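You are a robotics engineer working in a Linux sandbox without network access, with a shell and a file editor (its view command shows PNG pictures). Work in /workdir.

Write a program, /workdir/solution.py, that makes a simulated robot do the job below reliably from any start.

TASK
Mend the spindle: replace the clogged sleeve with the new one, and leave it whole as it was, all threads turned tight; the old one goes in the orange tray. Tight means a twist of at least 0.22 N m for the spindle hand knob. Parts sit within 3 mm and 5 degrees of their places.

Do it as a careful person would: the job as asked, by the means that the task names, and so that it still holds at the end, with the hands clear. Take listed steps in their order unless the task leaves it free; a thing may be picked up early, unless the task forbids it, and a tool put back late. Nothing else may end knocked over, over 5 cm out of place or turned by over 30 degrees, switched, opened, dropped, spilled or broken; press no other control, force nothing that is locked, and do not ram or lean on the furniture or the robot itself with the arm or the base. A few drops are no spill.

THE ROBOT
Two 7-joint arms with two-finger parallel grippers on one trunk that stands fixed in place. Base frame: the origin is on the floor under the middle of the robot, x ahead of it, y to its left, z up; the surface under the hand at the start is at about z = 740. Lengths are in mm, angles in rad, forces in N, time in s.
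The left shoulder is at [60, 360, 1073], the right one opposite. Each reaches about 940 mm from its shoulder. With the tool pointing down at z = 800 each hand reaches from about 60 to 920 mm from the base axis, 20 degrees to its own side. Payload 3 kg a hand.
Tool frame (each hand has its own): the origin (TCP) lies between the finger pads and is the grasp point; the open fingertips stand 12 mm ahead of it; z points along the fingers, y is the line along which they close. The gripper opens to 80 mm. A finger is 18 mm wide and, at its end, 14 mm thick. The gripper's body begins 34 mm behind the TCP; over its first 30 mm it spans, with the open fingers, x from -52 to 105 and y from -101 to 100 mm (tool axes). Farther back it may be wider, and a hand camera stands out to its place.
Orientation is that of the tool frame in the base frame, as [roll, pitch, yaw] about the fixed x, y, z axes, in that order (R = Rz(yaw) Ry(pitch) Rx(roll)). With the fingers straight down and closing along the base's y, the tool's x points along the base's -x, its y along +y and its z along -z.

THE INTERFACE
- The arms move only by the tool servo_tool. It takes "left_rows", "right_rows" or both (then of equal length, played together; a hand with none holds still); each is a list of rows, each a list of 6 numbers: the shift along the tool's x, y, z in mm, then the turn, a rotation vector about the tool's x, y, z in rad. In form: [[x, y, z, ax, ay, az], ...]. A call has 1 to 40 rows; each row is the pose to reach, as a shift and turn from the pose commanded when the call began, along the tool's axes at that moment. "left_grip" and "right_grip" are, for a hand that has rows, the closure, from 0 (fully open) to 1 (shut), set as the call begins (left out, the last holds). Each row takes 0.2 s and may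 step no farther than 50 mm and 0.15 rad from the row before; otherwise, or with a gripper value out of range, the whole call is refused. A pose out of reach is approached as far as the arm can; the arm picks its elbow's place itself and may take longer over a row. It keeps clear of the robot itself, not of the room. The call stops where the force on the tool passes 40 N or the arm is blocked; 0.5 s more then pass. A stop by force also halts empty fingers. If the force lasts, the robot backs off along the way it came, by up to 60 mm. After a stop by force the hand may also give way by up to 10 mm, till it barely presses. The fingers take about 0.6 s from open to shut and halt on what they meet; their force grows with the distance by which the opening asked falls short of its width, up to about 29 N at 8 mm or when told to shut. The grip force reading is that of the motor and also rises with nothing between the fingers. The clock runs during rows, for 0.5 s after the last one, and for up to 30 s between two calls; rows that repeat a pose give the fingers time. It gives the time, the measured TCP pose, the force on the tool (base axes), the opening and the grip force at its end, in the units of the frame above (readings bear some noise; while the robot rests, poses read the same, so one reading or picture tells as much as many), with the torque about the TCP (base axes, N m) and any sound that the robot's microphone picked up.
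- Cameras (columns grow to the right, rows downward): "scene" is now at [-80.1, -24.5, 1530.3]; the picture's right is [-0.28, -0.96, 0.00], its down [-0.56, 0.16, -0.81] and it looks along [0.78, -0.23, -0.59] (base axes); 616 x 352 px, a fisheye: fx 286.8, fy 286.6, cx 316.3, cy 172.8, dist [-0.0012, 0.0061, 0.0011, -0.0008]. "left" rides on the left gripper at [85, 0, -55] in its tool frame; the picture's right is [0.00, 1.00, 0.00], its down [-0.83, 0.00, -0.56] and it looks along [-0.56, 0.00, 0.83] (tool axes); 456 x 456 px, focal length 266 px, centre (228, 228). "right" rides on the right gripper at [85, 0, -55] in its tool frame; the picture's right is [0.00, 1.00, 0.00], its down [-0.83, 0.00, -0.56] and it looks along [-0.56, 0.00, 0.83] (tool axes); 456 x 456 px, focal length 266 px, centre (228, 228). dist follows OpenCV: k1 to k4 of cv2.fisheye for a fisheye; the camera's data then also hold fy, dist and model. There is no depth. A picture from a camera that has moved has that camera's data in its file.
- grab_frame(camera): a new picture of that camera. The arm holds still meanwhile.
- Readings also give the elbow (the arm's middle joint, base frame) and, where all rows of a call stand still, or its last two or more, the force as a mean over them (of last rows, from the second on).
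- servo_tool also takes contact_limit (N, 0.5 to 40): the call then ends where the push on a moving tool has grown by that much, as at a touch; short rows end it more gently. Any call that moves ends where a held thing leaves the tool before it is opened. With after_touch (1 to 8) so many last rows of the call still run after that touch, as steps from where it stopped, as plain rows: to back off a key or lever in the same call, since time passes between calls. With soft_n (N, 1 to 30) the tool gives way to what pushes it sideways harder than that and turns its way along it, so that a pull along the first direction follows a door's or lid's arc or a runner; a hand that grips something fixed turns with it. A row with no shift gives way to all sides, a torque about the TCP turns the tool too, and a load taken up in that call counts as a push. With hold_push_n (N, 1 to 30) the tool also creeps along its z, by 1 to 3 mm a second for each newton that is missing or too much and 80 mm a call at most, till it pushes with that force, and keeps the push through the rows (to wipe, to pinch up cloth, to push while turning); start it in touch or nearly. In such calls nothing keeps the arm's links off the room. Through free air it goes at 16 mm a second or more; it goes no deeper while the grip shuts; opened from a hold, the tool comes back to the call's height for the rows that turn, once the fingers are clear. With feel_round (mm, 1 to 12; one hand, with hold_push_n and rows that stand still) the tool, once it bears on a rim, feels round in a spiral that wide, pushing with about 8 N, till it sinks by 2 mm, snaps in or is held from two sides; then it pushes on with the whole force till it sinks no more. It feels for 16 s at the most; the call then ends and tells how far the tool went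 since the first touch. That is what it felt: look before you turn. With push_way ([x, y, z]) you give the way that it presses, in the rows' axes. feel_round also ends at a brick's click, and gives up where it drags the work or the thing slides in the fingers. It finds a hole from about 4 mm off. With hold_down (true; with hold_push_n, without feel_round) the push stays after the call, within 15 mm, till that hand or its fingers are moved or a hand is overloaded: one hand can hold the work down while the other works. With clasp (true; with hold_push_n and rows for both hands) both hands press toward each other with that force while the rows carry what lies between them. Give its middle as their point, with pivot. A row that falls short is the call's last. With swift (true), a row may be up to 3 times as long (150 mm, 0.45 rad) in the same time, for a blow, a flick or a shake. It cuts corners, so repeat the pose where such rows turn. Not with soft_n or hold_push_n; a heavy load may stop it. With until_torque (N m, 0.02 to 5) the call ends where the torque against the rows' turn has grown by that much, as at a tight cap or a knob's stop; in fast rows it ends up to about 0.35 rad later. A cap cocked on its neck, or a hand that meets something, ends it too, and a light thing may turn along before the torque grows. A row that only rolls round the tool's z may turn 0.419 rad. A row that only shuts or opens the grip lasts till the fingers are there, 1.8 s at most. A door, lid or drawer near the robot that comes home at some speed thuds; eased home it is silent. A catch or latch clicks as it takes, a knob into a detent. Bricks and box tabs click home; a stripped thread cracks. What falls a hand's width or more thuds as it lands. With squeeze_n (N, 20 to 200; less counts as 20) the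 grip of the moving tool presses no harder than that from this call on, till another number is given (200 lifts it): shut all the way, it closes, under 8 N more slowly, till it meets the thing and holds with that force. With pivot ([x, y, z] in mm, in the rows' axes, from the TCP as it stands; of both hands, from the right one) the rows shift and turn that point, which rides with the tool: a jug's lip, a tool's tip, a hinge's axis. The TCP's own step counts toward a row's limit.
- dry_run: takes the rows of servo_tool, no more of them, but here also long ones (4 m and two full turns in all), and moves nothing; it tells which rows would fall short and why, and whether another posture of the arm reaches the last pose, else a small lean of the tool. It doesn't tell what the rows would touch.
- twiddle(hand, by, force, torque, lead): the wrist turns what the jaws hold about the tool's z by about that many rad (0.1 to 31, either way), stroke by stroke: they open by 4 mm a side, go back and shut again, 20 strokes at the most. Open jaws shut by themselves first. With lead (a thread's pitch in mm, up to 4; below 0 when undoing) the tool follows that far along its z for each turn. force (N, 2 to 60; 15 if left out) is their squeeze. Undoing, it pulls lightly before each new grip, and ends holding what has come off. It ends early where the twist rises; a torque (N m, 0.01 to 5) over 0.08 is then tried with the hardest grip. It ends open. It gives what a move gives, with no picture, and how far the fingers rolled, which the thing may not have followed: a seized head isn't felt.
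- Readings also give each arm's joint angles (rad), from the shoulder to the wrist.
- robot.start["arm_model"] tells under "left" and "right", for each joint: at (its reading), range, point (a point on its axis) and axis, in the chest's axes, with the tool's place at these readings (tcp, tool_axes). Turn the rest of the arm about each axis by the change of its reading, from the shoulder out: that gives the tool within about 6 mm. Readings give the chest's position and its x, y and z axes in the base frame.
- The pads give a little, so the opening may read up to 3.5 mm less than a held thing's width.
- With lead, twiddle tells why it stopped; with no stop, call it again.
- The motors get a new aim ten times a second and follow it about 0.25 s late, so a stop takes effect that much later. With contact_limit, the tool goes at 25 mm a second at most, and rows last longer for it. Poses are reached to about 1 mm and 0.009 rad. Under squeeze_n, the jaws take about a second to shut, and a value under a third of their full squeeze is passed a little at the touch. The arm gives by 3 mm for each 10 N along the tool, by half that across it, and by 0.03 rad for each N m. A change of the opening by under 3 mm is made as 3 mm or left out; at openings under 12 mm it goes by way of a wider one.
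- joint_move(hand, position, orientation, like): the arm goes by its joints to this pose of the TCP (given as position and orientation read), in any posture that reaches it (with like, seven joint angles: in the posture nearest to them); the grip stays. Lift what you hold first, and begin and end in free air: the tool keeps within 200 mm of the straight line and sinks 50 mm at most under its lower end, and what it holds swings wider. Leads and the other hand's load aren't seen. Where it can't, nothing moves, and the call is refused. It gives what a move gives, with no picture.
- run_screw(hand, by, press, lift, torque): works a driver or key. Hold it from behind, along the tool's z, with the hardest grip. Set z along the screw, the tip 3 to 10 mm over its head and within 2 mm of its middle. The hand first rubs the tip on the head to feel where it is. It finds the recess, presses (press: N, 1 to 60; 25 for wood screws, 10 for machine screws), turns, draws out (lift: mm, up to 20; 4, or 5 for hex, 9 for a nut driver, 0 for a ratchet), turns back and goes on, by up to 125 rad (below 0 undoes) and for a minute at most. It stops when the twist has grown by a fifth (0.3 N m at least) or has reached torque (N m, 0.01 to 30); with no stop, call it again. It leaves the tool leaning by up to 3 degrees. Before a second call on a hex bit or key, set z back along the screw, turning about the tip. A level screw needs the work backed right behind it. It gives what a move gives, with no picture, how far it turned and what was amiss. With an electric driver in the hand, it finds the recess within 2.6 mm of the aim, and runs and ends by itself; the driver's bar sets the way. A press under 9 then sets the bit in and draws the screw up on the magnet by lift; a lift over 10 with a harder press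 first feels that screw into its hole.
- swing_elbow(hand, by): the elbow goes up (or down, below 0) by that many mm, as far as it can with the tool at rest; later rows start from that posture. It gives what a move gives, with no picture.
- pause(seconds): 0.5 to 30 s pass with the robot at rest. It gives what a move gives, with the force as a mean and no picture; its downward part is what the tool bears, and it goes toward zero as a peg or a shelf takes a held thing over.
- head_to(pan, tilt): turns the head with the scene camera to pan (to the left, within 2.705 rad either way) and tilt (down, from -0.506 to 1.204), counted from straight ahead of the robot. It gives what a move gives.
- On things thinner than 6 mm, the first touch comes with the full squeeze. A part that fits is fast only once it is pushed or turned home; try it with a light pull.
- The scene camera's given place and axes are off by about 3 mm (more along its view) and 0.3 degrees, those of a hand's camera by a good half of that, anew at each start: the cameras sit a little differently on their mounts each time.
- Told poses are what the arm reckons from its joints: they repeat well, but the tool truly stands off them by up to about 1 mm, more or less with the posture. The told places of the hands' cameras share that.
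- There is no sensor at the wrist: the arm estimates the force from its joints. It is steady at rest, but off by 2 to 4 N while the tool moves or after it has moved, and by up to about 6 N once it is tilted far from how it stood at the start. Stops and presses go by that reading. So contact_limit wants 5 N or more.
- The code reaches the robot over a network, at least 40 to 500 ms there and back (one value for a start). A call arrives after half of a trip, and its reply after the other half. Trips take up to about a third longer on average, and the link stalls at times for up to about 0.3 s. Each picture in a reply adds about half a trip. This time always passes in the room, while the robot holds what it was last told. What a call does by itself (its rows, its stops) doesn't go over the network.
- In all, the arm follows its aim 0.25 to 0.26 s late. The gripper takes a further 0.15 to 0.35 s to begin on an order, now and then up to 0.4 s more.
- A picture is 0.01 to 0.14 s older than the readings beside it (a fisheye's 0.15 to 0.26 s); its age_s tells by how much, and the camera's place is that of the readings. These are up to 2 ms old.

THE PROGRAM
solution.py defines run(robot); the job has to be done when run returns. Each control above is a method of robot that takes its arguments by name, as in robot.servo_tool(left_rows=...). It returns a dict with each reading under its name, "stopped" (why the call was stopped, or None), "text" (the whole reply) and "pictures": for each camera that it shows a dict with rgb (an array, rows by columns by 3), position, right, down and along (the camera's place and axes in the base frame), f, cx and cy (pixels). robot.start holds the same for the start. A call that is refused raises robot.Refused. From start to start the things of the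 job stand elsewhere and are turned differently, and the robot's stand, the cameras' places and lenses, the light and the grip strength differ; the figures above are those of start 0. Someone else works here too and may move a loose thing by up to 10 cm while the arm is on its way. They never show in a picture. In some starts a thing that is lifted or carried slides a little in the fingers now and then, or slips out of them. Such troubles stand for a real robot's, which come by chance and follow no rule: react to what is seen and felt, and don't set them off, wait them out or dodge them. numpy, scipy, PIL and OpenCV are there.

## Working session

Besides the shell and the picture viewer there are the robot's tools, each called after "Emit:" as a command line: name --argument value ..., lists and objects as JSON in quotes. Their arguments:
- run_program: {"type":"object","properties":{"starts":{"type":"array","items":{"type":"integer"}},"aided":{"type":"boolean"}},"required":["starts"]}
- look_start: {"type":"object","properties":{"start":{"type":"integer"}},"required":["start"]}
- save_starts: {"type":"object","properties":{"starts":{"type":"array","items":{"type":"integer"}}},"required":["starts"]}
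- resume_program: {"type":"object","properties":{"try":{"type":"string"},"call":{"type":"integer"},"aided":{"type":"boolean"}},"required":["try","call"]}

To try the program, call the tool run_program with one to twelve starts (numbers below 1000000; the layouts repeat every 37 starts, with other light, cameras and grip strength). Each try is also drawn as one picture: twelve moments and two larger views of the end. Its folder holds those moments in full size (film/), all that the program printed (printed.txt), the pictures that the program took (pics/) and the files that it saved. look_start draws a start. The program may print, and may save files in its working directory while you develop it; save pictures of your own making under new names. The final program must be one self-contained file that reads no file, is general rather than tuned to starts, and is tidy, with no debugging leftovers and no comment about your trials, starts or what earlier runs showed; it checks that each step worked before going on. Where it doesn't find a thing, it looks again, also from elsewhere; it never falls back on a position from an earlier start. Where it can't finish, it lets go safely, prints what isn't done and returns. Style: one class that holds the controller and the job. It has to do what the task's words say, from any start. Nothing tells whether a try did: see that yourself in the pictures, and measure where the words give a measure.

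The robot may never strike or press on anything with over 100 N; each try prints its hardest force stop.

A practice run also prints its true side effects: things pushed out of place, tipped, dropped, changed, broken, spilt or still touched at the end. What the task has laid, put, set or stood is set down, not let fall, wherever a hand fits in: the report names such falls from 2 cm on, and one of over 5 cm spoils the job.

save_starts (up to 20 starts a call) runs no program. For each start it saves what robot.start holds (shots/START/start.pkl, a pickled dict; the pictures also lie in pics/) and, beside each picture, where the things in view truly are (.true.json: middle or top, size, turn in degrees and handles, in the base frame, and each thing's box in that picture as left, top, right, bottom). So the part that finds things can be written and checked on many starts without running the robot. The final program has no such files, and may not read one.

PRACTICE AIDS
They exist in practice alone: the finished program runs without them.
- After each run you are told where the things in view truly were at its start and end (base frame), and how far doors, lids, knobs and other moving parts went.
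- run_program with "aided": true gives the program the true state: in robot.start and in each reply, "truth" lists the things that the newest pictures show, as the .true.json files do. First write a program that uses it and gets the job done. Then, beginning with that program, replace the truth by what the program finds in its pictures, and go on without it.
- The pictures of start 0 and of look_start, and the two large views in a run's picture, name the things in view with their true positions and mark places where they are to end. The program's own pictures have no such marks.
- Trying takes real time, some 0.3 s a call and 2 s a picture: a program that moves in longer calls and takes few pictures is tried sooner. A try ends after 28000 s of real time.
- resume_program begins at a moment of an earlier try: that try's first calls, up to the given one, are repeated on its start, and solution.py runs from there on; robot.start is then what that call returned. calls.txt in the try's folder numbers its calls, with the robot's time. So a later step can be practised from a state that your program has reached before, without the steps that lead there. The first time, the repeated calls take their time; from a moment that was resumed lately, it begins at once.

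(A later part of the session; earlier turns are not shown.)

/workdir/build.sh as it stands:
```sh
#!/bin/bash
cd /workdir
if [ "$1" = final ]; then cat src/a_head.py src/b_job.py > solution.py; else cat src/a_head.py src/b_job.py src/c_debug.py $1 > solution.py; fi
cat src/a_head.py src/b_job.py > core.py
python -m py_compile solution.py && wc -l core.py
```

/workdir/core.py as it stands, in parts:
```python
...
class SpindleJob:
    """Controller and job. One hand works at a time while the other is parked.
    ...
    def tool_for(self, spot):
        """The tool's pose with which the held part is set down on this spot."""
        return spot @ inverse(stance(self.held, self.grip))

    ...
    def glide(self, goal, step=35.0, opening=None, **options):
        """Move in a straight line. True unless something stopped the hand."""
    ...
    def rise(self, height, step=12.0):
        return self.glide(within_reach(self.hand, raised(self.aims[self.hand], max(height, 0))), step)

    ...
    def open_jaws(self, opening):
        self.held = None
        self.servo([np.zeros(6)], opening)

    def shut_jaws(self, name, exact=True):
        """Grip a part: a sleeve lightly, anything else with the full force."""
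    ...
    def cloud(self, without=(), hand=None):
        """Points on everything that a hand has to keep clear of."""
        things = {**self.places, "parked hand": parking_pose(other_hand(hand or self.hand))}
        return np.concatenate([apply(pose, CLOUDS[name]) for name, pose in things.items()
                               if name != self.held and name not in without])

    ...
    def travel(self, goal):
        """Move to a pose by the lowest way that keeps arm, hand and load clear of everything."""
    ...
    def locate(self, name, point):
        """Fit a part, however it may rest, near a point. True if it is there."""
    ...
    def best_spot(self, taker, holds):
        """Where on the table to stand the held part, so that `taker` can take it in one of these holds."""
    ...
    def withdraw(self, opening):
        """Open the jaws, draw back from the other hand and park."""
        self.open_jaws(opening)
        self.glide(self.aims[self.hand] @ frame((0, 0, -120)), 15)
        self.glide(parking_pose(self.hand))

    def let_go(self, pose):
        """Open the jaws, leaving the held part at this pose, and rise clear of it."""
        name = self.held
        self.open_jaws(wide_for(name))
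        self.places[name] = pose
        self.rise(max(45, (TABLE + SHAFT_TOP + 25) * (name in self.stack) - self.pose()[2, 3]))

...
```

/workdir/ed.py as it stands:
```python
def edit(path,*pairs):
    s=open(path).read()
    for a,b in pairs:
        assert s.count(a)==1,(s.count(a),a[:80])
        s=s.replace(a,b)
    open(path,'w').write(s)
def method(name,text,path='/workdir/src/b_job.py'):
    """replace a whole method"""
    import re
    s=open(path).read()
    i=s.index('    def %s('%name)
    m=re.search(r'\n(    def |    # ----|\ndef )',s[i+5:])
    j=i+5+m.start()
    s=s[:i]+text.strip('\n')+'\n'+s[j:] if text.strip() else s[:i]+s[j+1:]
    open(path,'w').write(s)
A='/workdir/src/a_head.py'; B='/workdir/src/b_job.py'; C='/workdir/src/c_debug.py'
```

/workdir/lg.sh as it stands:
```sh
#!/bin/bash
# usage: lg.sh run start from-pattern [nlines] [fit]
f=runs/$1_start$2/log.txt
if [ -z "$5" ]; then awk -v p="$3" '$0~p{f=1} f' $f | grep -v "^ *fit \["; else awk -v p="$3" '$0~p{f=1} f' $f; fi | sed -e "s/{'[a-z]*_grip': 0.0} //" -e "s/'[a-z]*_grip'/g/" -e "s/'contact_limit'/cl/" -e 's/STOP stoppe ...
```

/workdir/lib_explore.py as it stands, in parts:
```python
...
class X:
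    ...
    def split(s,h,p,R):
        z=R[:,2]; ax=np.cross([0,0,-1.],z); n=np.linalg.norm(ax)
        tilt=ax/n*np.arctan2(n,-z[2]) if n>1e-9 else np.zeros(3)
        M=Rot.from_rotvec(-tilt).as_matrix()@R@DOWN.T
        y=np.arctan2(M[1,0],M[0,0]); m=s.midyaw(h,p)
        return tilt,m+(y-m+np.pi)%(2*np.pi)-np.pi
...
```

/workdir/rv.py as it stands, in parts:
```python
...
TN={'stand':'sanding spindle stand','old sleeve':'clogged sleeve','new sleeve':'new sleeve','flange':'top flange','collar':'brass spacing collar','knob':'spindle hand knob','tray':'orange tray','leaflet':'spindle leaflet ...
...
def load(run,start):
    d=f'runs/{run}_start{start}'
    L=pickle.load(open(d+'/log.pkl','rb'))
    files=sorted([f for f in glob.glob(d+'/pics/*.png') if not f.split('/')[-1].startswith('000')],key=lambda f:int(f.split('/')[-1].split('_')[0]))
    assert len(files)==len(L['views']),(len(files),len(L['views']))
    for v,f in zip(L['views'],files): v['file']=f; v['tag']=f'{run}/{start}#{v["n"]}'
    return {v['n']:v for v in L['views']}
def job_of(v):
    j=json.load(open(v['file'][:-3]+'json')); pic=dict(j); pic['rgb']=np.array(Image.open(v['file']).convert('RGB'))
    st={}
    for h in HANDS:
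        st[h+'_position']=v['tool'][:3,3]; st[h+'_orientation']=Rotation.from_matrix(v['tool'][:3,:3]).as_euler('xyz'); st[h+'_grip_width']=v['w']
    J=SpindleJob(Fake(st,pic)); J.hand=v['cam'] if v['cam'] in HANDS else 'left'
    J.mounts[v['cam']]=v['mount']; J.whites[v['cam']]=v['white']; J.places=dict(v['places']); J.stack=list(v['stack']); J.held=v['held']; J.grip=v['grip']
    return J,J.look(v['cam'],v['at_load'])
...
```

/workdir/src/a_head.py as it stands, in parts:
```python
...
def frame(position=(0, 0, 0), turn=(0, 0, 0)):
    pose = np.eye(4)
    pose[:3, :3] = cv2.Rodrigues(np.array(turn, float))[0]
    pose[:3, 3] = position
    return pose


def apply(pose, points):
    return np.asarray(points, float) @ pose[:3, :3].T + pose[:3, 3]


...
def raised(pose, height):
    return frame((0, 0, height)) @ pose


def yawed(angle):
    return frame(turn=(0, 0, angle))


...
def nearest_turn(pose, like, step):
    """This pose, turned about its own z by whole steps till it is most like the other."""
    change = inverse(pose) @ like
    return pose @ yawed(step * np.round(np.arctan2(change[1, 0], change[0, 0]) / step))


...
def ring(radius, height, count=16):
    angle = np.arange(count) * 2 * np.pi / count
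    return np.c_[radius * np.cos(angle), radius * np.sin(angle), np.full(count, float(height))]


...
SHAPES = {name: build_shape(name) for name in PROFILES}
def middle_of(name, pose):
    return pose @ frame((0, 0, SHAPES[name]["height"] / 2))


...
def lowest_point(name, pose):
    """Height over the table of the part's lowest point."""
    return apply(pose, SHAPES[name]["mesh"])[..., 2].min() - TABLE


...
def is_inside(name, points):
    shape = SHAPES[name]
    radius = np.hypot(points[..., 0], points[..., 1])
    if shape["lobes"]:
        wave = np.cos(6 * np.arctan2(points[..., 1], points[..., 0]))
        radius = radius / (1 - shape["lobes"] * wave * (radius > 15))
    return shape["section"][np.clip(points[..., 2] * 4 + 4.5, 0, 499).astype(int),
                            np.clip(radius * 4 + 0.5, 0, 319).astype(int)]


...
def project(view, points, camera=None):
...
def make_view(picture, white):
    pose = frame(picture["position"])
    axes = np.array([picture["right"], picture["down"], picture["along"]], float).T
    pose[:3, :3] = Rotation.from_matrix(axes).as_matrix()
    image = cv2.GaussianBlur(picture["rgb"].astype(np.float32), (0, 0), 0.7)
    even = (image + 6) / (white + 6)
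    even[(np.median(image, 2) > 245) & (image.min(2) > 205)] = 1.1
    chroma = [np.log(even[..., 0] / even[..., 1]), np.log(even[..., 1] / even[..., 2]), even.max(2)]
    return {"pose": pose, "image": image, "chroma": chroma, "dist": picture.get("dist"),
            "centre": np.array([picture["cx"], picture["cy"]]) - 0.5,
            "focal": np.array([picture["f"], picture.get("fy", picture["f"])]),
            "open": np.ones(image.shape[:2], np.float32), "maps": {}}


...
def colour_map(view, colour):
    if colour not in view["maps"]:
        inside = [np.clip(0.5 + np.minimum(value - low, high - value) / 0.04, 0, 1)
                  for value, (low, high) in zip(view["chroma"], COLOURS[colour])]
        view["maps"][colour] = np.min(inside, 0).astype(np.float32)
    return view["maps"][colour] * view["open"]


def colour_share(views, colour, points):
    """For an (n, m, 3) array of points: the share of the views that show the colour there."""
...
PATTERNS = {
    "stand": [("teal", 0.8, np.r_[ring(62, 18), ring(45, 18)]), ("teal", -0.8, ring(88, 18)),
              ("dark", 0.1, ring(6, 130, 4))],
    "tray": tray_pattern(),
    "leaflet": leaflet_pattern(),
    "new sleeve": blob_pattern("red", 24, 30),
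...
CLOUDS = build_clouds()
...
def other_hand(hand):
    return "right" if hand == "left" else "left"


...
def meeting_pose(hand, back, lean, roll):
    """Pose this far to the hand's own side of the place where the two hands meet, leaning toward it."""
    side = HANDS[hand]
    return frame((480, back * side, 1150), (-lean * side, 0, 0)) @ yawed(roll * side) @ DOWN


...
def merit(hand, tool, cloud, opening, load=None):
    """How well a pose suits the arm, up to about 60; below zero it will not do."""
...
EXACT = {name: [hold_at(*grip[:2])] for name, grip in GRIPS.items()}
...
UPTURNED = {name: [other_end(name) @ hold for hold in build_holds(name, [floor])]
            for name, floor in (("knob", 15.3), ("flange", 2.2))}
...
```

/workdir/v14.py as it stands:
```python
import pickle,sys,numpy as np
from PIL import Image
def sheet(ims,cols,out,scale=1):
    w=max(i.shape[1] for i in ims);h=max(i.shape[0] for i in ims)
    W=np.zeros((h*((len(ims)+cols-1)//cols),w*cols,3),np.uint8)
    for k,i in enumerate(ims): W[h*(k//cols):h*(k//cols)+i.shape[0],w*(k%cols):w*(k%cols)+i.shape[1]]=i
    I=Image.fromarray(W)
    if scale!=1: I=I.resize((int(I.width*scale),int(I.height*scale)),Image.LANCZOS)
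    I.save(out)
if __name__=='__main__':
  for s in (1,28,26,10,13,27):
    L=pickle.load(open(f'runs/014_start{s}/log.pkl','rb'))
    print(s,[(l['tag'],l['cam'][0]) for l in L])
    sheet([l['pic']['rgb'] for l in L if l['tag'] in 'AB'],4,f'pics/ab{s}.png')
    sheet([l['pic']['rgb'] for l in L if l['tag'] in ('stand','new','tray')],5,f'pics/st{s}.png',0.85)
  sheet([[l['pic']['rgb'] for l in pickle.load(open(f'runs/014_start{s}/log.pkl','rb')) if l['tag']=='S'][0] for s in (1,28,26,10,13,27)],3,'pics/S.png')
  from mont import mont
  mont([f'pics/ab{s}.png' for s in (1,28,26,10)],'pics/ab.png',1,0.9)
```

```bash
cd /workdir && for s in 2 73 103; do echo == $s; ./lg.sh 024 $s "toppled collar" 45 fit | grep -E "^(fit \['collar|#[0-9]* look|[<>] locate)" | sed -e 's/stand e[^;]*;//' -e 's/new sleeve e[^;]*;//'| cut -c1-140; done; python - <<'E'
from rv import *
ims=[]
for s in (2,73,103):
    V=load('024',s); 
    ks=[k for k,v in V.items() if 'collar' not in v['places'] and k>100][:2]
    for k in ks:
        print(s,k,V[k]['truth'].get('brass spacing collar'))
        ims.append(np.array(Image.open(V[k]['file']).convert('RGB')))
sheet(ims,3,'pics/o.png',0.9)
E
```

```text
== 2
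#163 look right    knob e[-0.2  0.2  0.4] tilt58 yaw-24.0;
fit ['collar'] q 0.31 [ 0.34 -0.51 -0.6   0.    0.   -0.  ] 
> locate collar [ 437.29 -201.96  775.58] 
#165 look right 
#167 look right 
fit ['collar'] q 0.83 [  5.76  -2.51  -6.29   0.52 -17.03  -0.  ] 
fit ['collar'] q 0.83 [  7.22  -0.03  -5.81   0.23 -16.76   0.  ] 
fit ['collar'] q 0.84 [  3.82  -3.5   -6.98   0.68 -17.2   -0.  ] 
fit ['collar'] q 0.83 [  1.01  -3.56  -7.91   0.6  -17.56  -0.  ] 
fit ['collar'] q 0.43 [ 0.14  0.69 -2.65 -0.45 -0.74  0.  ] 
fit ['collar'] q 0.47 [-1.82 -0.07  2.48  1.   -7.61 -0.  ] 
fit ['collar'] q 0.81 [0.28 0.16 0.   0.   0.   0.  ] 
< locate True
#169 look right    knob e[-0.2  0.2  0.4] tilt58 yaw-24.0;
== 73
#158 look left 
fit ['collar'] q 0.28 [ 0.56 -0.09  0.14  0.    0.   -0.  ] 
> locate collar [444.55 172.08 785.58] 
#160 look left 
#162 look left 
fit ['collar'] q 0.70 [  7.54  -0.18  -6.26  -0.12 -15.61   0.  ] 
fit ['collar'] q 0.70 [  6.21   3.62  -6.66  -0.98 -16.38   0.  ] 
fit ['collar'] q 0.68 [  3.87   3.6   -7.28  -1.58 -14.4    0.  ] 
fit ['collar'] q 0.60 [  0.56   2.77  -7.57  -8.73 -12.16   0.  ] 
fit ['collar'] q 0.40 [ 0.56  0.24 -1.98  2.84 -4.27  0.  ] 
fit ['collar'] q 0.41 [-0.27 -0.32  2.51 -4.74 -8.26  0.  ] 
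fit ['collar'] q 0.67 [-0.05 -0.31  0.    0.    0.    0.  ] 
< locate True
#165 look left 
== 103
#165 look left 
fit ['collar'] q 0.30 [-0.78  0.99 -1.35  0.    0.    0.  ] 
> locate collar [473.83 105.51 775.58] 
#167 look left 
#169 look left 
fit ['collar'] q 0.52 [-1.23  1.04 -4.81  8.84  4.16 -0.  ] 
fit ['collar'] q 0.72 [ 0.24 -0.37 -0.91  1.05  0.08  0.  ] 
fit ['collar'] q 0.53 [-1.25 -1.08 -5.63 -6.43  4.95  0.  ] 
fit ['collar'] q 0.73 [  6.76   1.91  -5.64  -0.98 -15.45  -0.  ] 
fit ['collar'] q 0.73 [  5.64  -3.21  -6.11   0.89 -15.74   0.  ] 
fit ['collar'] q 0.73 [  6.8   -0.92  -5.74  -0.13 -15.09   0.  ] 
< locate False
#171 look left 
#173 look left 
> locate collar [455.  85. 740.] 
2 165 None
2 167 None
73 160 None
73 162 None
103 167 None
103 169 None
```

View /workdir/pics/o.png

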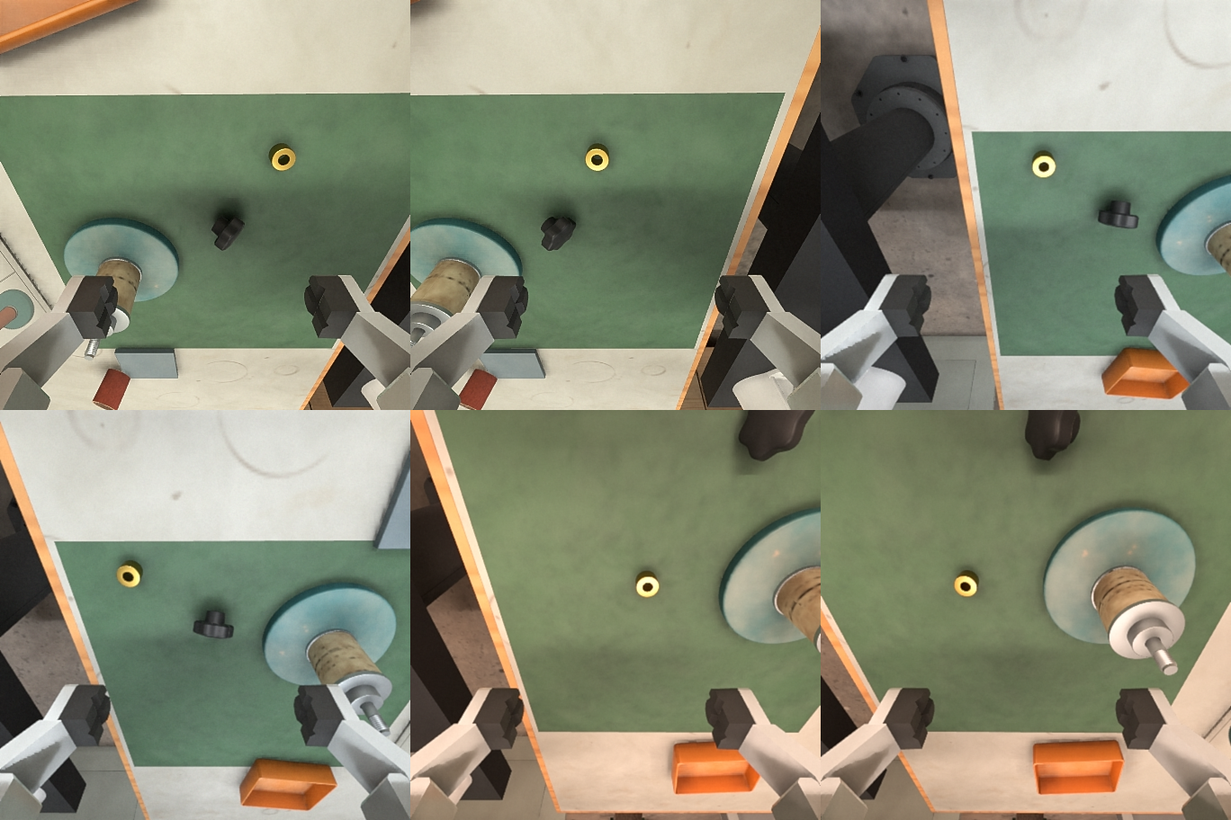

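```bash
cd /workdir && cat > t24.py <<'E'
from rv import *
ims=[]
for s,ns,pt in ((103,(167,169),(473.8,105.5)),(73,(160,162),(444,172)),(2,(165,167),(437,-202))):
    V=load('024',s); vs=[job_of(V[n])[1] for n in ns]; J=job_of(V[ns[0]])[0]; J.views_of=lambda p:vs
    import core; sc=core.shows_colour; P=[]
    core.shows_colour=lambda v,n,p:(P.append(p),True)[1]
    J.locate('collar',np.array(pt)); core.shows_colour=sc; p=P[0]; print(p[:3,3],V[ns[0]]['white'])
    pts=apply(p,ring(8.3,10.4,24)); print(colour_share(vs,'brass',pts[None])[0][0])
    for v in vs:
        c=project(v,p[:3,3]+[0,0,8]).astype(int); sl=np.s_[c[1]-22:c[1]+22,c[0]-22:c[0]+22]
        ims+= [cv2.resize(np.clip(x,0,255).astype(np.uint8),None,fx=5,fy=5,interpolation=0) for x in (v['image'][sl],np.dstack([colour_map(v,'brass')[sl]*255]*3))]
    print(vs[0]['image'][c[1]-14:c[1]+15:2,project(vs[0],p[:3,3]+[0,0,8]).astype(int)[0]].astype(int).tolist())
sheet(ims,4,'pics/o.png',1)
E
python t24.py
```

```text
[460.03  83.67 740.42] [245.   211.31 181.57]
[0.   0.   0.   0.   0.   0.   0.   0.   0.   0.   0.01 0.16 0.34 0.4  0.45 0.45 0.34 0.12 0.08 0.   0.02 0.   0.   0.  ]
[[80, 79, 51], [67, 58, 21], [73, 60, 17], [92, 76, 25], [232, 226, 168], [254, 254, 208], [253, 253, 209], [155, 143, 98], [67, 46, 13], [62, 38, 5], [61, 37, 3], [73, 48, 10], [216, 199, 126], [254, 253, 160], [250, 234, 137]]
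[418.89 160.56 740.4 ] [227.97 228.6  220.15]
[0.45 0.45 0.45 0.45 0.45 0.45 0.45 0.32 0.25 0.36 0.45 0.45 0.45 0.57 0.71 0.74 0.75 0.84 0.77 0.58 0.45 0.45 0.45 0.45]
[[62, 72, 49], [56, 57, 25], [59, 58, 18], [147, 145, 81], [253, 253, 164], [254, 254, 177], [232, 231, 181], [77, 72, 42], [52, 45, 24], [48, 38, 10], [51, 39, 7], [62, 47, 11], [199, 189, 138], [254, 254, 203], [253, 253, 187]]
[ 411.8  -196.04  740.15] [208.76 202.08 180.15]
[0.91 0.91 0.91 0.91 0.91 0.82 0.91 0.88 0.89 0.91 0.91 0.91 0.91 0.91 0.91 0.89 0.8  0.73 0.7  0.66 0.78 0.91 0.91 0.91]
[[53, 58, 26], [60, 61, 22], [65, 62, 15], [189, 182, 110], [206, 175, 84], [209, 170, 79], [186, 158, 86], [68, 64, 30], [44, 48, 24], [34, 34, 8], [36, 32, 6], [59, 43, 10], [215, 181, 95], [236, 198, 94], [230, 201, 111]]
```

View /workdir/pics/o.png

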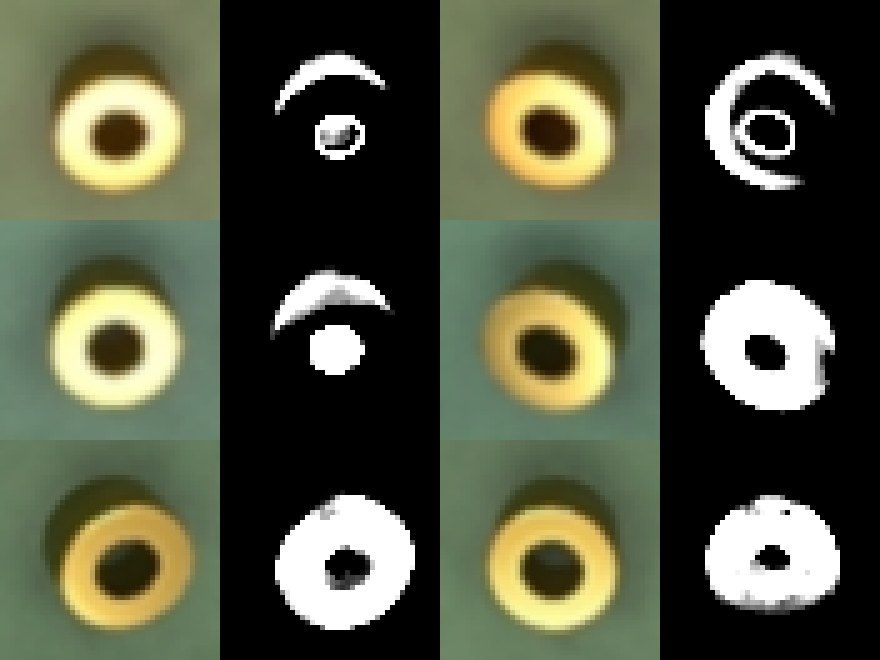

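```bash
cd /workdir && cat > e3.py <<'E'
from ed import *
edit(A,
('''    even[(np.median(image, 2) > 245) & (image.min(2) > 205)] = 1.1
''','''    glare = np.median(image, 2) > 245
    even[glare] = np.where(even[glare, 1:2] > 1.12 * even[glare, 2:], (1.3, 1.15, 0.7), 1.1)
'''),
('''    shape = SHAPES[name]
    points = apply(pose, ring(shape["radius"] - 2.5, shape["height"] * 0.7, 24))
    return np.sort(colour_share(views, PATTERNS[name][0][0], points[None])[0][0])[-6] > 0.25
''','''    points = apply(pose, CLOUDS[name])[None]
    return max(colour_share([view], PATTERNS[name][0][0], points)[0].mean() for view in views) > 0.15
'''))
E
python e3.py; ./build.sh; sed -i "s/print(colour_share(vs,'brass',pts\[None\])\[0\]\[0\])/print([colour_share([v],'brass',apply(p,CLOUDS['collar'])[None])[0].mean() for v in vs])/" t24.py; python t24.py | grep -v "^\[\["; cat > t25.py <<'E'
from rv import *
import collections
R=collections.defaultdict(list)
for d in sorted(glob.glob('runs/02[034]_start*')):
    V=load(d[5:8],int(d.split('start')[1])); ks=list(V)
    for k in ks[14::5]:
        v=V[k]
        if v['cam']=='scene': continue
        J,view=job_of(v)
        for n in ('knob','collar'):
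            if n in v['places'] and n not in v['stack'] and n!=v['held']:
                sh,seen=colour_share([view],PATTERNS[n][0][0],apply(v['places'][n],CLOUDS[n])[None])
                if seen.mean()>0.95 and TN[n] in v['truth'] and np.linalg.norm(middle_of(n,v['places'][n])[:3,3]-v['truth'][TN[n]]['centre'])<4: R[n].append((round(float(sh.mean()),2),v['tag']))
for n in R: print(n,len(R[n]),sorted(R[n])[:12],np.median([r[0] for r in R[n]]))
E
python t25.py
```

```text
1671 core.py
[460.03  83.67 740.42] [245.   211.31 181.57]
[np.float32(0.3041034), np.float32(0.46177533)]
[418.89 160.56 740.4 ] [227.97 228.6  220.15]
[np.float32(0.62678903), np.float32(0.77866286)]
[ 411.8  -196.04  740.15] [208.76 202.08 180.15]
[np.float32(0.78975886), np.float32(0.81273896)]
collar 71 [(0.0, '020/100#185'), (0.03, '020/100#237'), (0.16, '023/118#246'), (0.18, '020/107#237'), (0.21, '020/107#188'), (0.23, '023/116#274'), (0.24, '020/45#159'), (0.27, '020/100#220'), (0.3, '020/100#295'), (0.3, '020/105#285'), (0.32, '023/112#250'), (0.37, '020/100#310')] 0.65
knob 69 [(0.05, '023/116#274'), (0.35, '020/10#237'), (0.39, '020/103#167'), (0.4, '023/113#264'), (0.47, '023/114#167'), (0.51, '020/100#274'), (0.52, '020/101#158'), (0.53, '023/109#218'), (0.56, '020/101#308'), (0.57, '020/2#163'), (0.59, '020/100#185'), (0.59, '020/45#263')] 0.79
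```

```bash
cd /workdir && cat > src/x5.py <<'E'

_done=set(); _pa=SpindleJob.put_aside
def _flip(s):
    name,giver,taker=s.held,s.hand,other_hand(s.hand); H=UPTURNED[name][0]
    s.travel(meeting_pose(giver,150,0,-np.pi/2)); s.glide(meeting_pose(giver,0,np.pi/2,-np.pi/2),25)
    part,waiting=s.pose()@s.grip,meeting_pose(taker,120,np.pi/2,0)
    tool=nearest_turn(part,waiting@inverse(H),0.01)@H
    s.hand,s.held=taker,None
    s.glide(waiting,opening=80); s.glide(tool@frame((0,0,-30)),15); s.glide(tool,4,contact_limit=10); s.shut_jaws(name,False)
    grip,s.hand=inverse(s.pose())@part,giver; s.withdraw(80)
    s.hand,s.held,s.grip=taker,name,grip; s.glide(meeting_pose(taker,150,0,0),25)
    pose=s.best_spot(s.main,EXACT[name]); s.travel(raised(s.tool_for(pose),30)); s.glide(s.tool_for(pose),3,contact_limit=8)
    s.open_jaws(80); s.places[name]=pose; s.rise(60)
    raise RuntimeError('flipped '+name)
def _topple(s):
    name=s.held; _done.add(name)
    if name=='flange': _flip(s)
    pose=s.best_spot(s.main,EXACT[name]); tilt={'knob':1.1,'collar':1.5,'new sleeve':1.1}[name]
    best=[]
    for turn in np.arange(24)*np.pi/12:
        for sign in (1,-1):
            for h in (0,6,12,20,30,45,60,80,100):
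                tool=frame(pose[:3,3])@yawed(turn)@inverse(s.grip); part=tool@s.grip
                tool=tool@frame(turn=(0,sign*tilt,0)); tool=raised(tool,3+h-lowest_point(name,tool@s.grip))
                m=merit(s.hand,tool,s.cloud(),60,(name,s.grip))
                if m>8: best.append((m-2*h,len(best),tool)); break
    if not best: return
    tool=max(best)[2]; s.travel(raised(tool,40)); s.glide(tool,8); s.let_go(tool@s.grip)
    raise RuntimeError('toppled '+name)
def _p(s,taker,holds):
    if s.held not in _done and s.held!='old sleeve': _topple(s)
    return _pa(s,taker,holds)
SpindleJob.put_aside=_p
_so=SpindleJob.slip_on
def _s(s):
    if s.held not in _done: _topple(s)
    return _so(s)
SpindleJob.slip_on=_s
E
./build.sh src/x5.py
```

```text
1671 core.py
```

Emit:
run_program --starts '[2,73,103,113]' --aided true

```text
start 2: the program ran to its end; ended at 1013 s after 563 calls; force stops 0; side effects: none; picture: runs/025_start2/film.png
truly, at the start (base frame, mm): sanding spindle stand middle [592.0, -48.0, 800.0], turned -140.0 degrees; new sleeve middle [674.0, 287.0, 773.0], turned 124.0 degrees; top flange middle [592.0, -48.0, 827.0], turned -140.0 degrees; brass spacing collar middle [592.0, -48.0, 842.0], turned -140.0 degrees; spindle hand knob middle [592.0, -48.0, 863.0], turned -140.0 degrees; clogged sleeve middle [592.0, -48.0, 791.0], turned -140.0 degrees; scrap tray top [604.0, -359.0, 744.0], turned -75.0 degrees; orange tray middle [604.0, -359.0, 757.0], turned -75.0 degrees; sleeve board middle [600.0, 240.0, 745.0], turned -90.0 degrees
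truly, at the end (base frame, mm): sanding spindle stand middle [592.0, -47.0, 800.0], turned -141.0 degrees; new sleeve middle [592.0, -47.0, 791.0], turned 138.0 degrees; top flange middle [592.0, -48.0, 827.0], turned 66.0 degrees; brass spacing collar middle [593.0, -48.0, 842.0], turned -152.0 degrees; spindle hand knob middle [592.0, -47.0, 863.0], turned 50.0 degrees; clogged sleeve middle [606.0, -364.0, 771.0], turned -165.0 degrees; scrap tray top [604.0, -359.0, 744.0], turned -75.0 degrees
Trouble: toppled knob.
Trouble: toppled collar.
Trouble: flipped flange.
Trouble: toppled new sleeve.
Trouble: the new sleeve is not where it was.
The new sleeve is on, the knob is tight and the old sleeve is in the tray.
cpu 26

start 73: the program ran to its end; ended at 833 s after 574 calls; force stops 0; side effects: none; picture: runs/025_start73/film.png
truly, at the start (base frame, mm): sanding spindle stand middle [630.0, 76.0, 800.0], turned -89.0 degrees; new sleeve middle [700.0, 240.0, 778.0], turned -90.0 degrees; top flange middle [630.0, 76.0, 827.0], turned -89.0 degrees; brass spacing collar middle [630.0, 76.0, 842.0], turned -89.0 degrees; spindle hand knob middle [630.0, 76.0, 863.0], turned -89.0 degrees; clogged sleeve middle [630.0, 76.0, 791.0], turned -89.0 degrees; scrap tray top [645.0, -289.0, 744.0], turned -101.0 degrees; sleeve board middle [700.0, 240.0, 745.0], turned -90.0 degrees; orange tray middle [645.0, -289.0, 757.0], turned -101.0 degrees
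truly, at the end (base frame, mm): sanding spindle stand middle [628.0, 77.0, 800.0], turned -92.0 degrees; new sleeve middle [629.0, 77.0, 791.0], turned -102.0 degrees; top flange middle [629.0, 76.0, 827.0], turned 70.0 degrees; brass spacing collar middle [629.0, 77.0, 842.0], turned 6.0 degrees; spindle hand knob middle [628.0, 77.0, 863.0], turned 18.0 degrees; clogged sleeve middle [650.0, -289.0, 771.0], turned -130.0 degrees; scrap tray top [645.0, -289.0, 744.0], turned -101.0 degrees
Trouble: toppled knob.
Trouble: toppled collar.
Trouble: flipped flange.
Trouble: toppled new sleeve.
Trouble: the new sleeve is not where it was.
The new sleeve is on, the knob is tight and the old sleeve is in the tray.
cpu 26

start 103: the program ran to its end; ended at 830 s after 547 calls; force stops 0; side effects: none; picture: runs/025_start103/film.png
truly, at the start (base frame, mm): sanding spindle stand middle [609.0, 81.0, 800.0], turned -145.0 degrees; new sleeve middle [726.0, 321.0, 774.0], turned -100.0 degrees; top flange middle [609.0, 81.0, 827.0], turned -145.0 degrees; brass spacing collar middle [609.0, 81.0, 842.0], turned -145.0 degrees; spindle hand knob middle [609.0, 81.0, 863.0], turned -145.0 degrees; clogged sleeve middle [609.0, 81.0, 791.0], turned -145.0 degrees; scrap tray top [613.0, -290.0, 744.0], turned -84.0 degrees; sleeve board middle [650.0, 290.0, 745.0], turned -90.0 degrees; orange tray middle [613.0, -290.0, 757.0], turned -84.0 degrees
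truly, at the end (base frame, mm): sanding spindle stand middle [608.0, 81.0, 800.0], turned -146.0 degrees; new sleeve middle [608.0, 81.0, 791.0], turned -149.0 degrees; top flange middle [608.0, 80.0, 827.0], turned 73.0 degrees; brass spacing collar middle [607.0, 81.0, 842.0], turned -82.0 degrees; spindle hand knob middle [608.0, 81.0, 863.0], turned 19.0 degrees; clogged sleeve middle [610.0, -290.0, 771.0], turned 65.0 degrees; scrap tray top [613.0, -290.0, 744.0], turned -84.0 degrees
Trouble: toppled knob.
Trouble: toppled collar.
Trouble: flipped flange.
Trouble: toppled new sleeve.
Trouble: the new sleeve is not where it was.
The new sleeve is on, the knob is tight and the old sleeve is in the tray.
cpu 26

start 113: the program ran to its end; ended at 941 s after 642 calls; force stops 0; side effects: none; picture: runs/025_start113/film.png
truly, at the start (base frame, mm): sanding spindle stand middle [592.0, -48.0, 800.0], turned -140.0 degrees; new sleeve middle [674.0, 287.0, 773.0], turned 124.0 degrees; top flange middle [592.0, -48.0, 827.0], turned -140.0 degrees; brass spacing collar middle [592.0, -48.0, 842.0], turned -140.0 degrees; spindle hand knob middle [592.0, -48.0, 863.0], turned -140.0 degrees; clogged sleeve middle [592.0, -48.0, 791.0], turned -140.0 degrees; scrap tray top [604.0, -359.0, 744.0], turned -75.0 degrees; sleeve board middle [600.0, 240.0, 745.0], turned -90.0 degrees; orange tray middle [604.0, -359.0, 757.0], turned -75.0 degrees; spindle leaflet middle [833.0, -135.0, 873.0], turned -87.0 degrees
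truly, at the end (base frame, mm): sanding spindle stand middle [592.0, -48.0, 800.0], turned -140.0 degrees; new sleeve middle [592.0, -48.0, 791.0], turned -113.0 degrees; top flange middle [592.0, -48.0, 827.0], turned 143.0 degrees; brass spacing collar middle [592.0, -48.0, 842.0], turned -151.0 degrees; spindle hand knob middle [592.0, -48.0, 863.0], turned 55.0 degrees; clogged sleeve middle [610.0, -360.0, 771.0], turned -166.0 degrees; scrap tray top [604.0, -359.0, 744.0], turned -75.0 degrees
Trouble: toppled knob.
Trouble: toppled collar.
Trouble: flipped flange.
Trouble: the new sleeve left the fingers.
Trouble: the new sleeve is not where it was.
Trouble: the flange left the fingers.
Trouble: the flange is not where it was.
The new sleeve is on, the knob is tight and the old sleeve is in the tray.
cpu 35
```

```bash
cd /workdir && for s in 2 73 113; do echo == $s; grep -E "^ *(> (locate|take|hand_over|put_aside)|< locate|! (sight|topp))" -A0 runs/025_start$s/log.txt | sed -e 's/^ *//' | grep -v "^--" | cut -c1-60 | tr '\n' '|' | sed 's/|> take/\n> take/g' | tail -n +5; echo; done; for s in 2 73; do grep -n -B14 "! sight_part" runs/025_start$s/log.txt | sed -e 's/^[0-9]*. *//' -e 's/stand e[^;]*;//' | cut -c1-170; done
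```

```text
== 2
> take right old sleeve [1 holds] 
> take left new sleeve [13 holds] |> locate new sleeve [528.68  80.6  778.02] |< locate True
> take left new sleeve [2 holds] |> put_aside right [1 holds] |! sight_part RuntimeError('the new sleeve is not where it wa|> locate new sleeve [370.  -60.  767.5] |< locate True
> take right new sleeve [1 holds] 
> take left flange [5 holds] |> hand_over |> put_aside right [1 holds] 
> take right flange [1 holds] 
> take right collar [1 holds] 
> take left knob [2 holds] |> put_aside right [1 holds] 
> take right knob [1 holds] |> locate old sleeve [ 606.05 -364.14  771.79] |< locate True|
== 73
> take left old sleeve [1 holds] |> put_aside right [5 holds] 
> take right old sleeve [5 holds] 
> take left new sleeve [1 holds] |> locate new sleeve [659.8  -53.44 778.02] |< locate True
> take right new sleeve [2 holds] |> put_aside left [1 holds] |! sight_part RuntimeError('the new sleeve is not where it wa|> locate new sleeve [ 630.  -120.   767.5] |< locate True
> take left new sleeve [1 holds] 
> take right flange [5 holds] |> hand_over |> put_aside left [1 holds] 
> take left flange [1 holds] 
> take left collar [1 holds] 
> take right knob [2 holds] |> put_aside left [1 holds] 
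> take left knob [1 holds] |> locate old sleeve [ 649.89 -290.16  771.47] |< locate True|
== 113
> take right old sleeve [1 holds] 
> take left new sleeve [13 holds] |> locate new sleeve [643.18 232.83 808.88] |< locate False|> locate new sleeve [720. 250. 740.] |< locate True
> take left new sleeve [2 holds] |> put_aside right [1 holds] |! sight_part RuntimeError('the new sleeve is not where it wa|> locate new sleeve [500.   90.  767.5] |< locate True
> take right new sleeve [1 holds] 
> take left flange [5 holds] |> hand_over |> locate flange [ 480.9   151.39 1139.38] |< locate False|> locate flange [560. 210. 740.] |< locate False|> locate flange [560. 240. 740.] |< locate False|> locate flange [590. 210. 740.] |< locate False|> locate flange [570. 280. 740.] |< locate True
> take left flange [7 holds] |> put_aside right [1 holds] 
> take right flange [1 holds] |! sight_part RuntimeError('the flange is not where it was')|> locate flange [439.62   0.29 747.6 ] |< locate False|> locate flange [405.  90. 740.] |< locate True
> take right flange [1 holds] 
> take right collar [1 holds] 
> take left knob [2 holds] |> put_aside right [1 holds] 
> take right knob [1 holds] |> locate old sleeve [ 609.54 -360.15  771.72] |< locate True|
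#278 look left 
> sight_load view 
fit ['new sleeve'] q 0.76 [-0.1   0.04  0.21 -0.02 -0.01 -0.  ] 
< sight_load (0.90,T[-40.6  -0.7  11.8][ 0.96 -0.   -0.26])
< check_load False
#279 t526 l 4r {'contact_limit': 8} [386.4, -61.5, 801.1] tw -1.44 F [0.8, -3.2, -0.1] Tz 0.35 w 49.3 11.9  
#280 t528 l 7r {'contact_limit': 6} [387.1, -61.0, 789.7] tw -1.44 F [-0.4, -2.3, 1.1] Tz 0.2 w 49.3 12.4 STOP stopped in row 7 (left hand): the force on the tool changed
#281 t530 l pause {'seconds': 0.8} [387.1, -61.1, 789.7] tw -1.45 F [-0.4, -2.4, 1.3] Tz 0.19 w 49.3 12.4  
> let_go T[370. -60. 740.][0. 0. 1.] 
#282 t531 l 1r {'left_grip': 0.08125000000000004} [387.1, -61.0, 789.7] tw -1.45 F [-0.6, -2.3, 1.3] Tz 0.16 w 73.1 0.1  
#283 t533 l 4r  [386.3, -60.7, 833.7] tw -1.44 F [0.5, -1.6, 0.2] Tz 0.21 w 73.1 0.0  
#284 look left 
> sight_part new sleeve view 
fit ['new sleeve'] q 0.10 [ 0.58 -0.29  0.    0.    0.    0.  ] [-0.03  0.05 -0.17  0.    0.    0.  ]
! sight_part RuntimeError('the new sleeve is not where it was')
> check_load 
#300 look right   new sleeve e[ 0.9 -2.1  1.4] tilt23 yaw124.0; flange e[ 0.4 -0.9  1.3] tilt180 yaw180.0; knob e[1.3 0.5 1.6] tilt58 yaw-125.0;
> sight_load view 
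fit ['new sleeve'] q 0.71 [ 0.23 -0.13 -0.47  0.03 -0.   -0.  ] 
< sight_load (0.85,T[-40.8  -0.7  12.4][ 0.96  0.   -0.27])
< check_load False
#301 t453 r 4r {'contact_limit': 8} [637.7, -133.0, 801.7] tw 0.94 F [-0.9, -2.4, 1.2] Tz 0.42 w 49.7 14.3  
#302 t454 r 7r {'contact_limit': 6} [637.9, -132.9, 789.4] tw 0.94 F [-1.6, -1.7, 4.0] Tz 0.45 w 49.7 14.0  
> let_go T[ 630. -120.  740.][0. 0. 1.] 
#303 t456 r 1r {'right_grip': 0.08125000000000004} [637.7, -133.5, 787.1] tw 0.94 F [-0.8, -0.7, 1.8] Tz 0.36 w 73.4 0.1  
#304 t457 r 4r  [636.9, -133.7, 832.8] tw 0.94 F [-0.3, -1.6, -1.4] Tz 0.26 w 73.4 0.1  
#305 look right   new sleeve e[-10.   14.    0.5] tilt0 yaw126.0; flange e[ 0.4 -0.9  1.3] tilt180 yaw180.0; knob e[1.3 0.5 1.6] tilt58 yaw-125.0;
> sight_part new sleeve view 
fit ['new sleeve'] q 0.22 [-1.71  0.37  0.    0.    0.   -0.  ] [-0.04  0.22  0.22  0.    0.    0.  ]
! sight_part RuntimeError('the new sleeve is not where it was')
```

```bash
cd /workdir && ./build.sh
```

```text
1671 core.py
```

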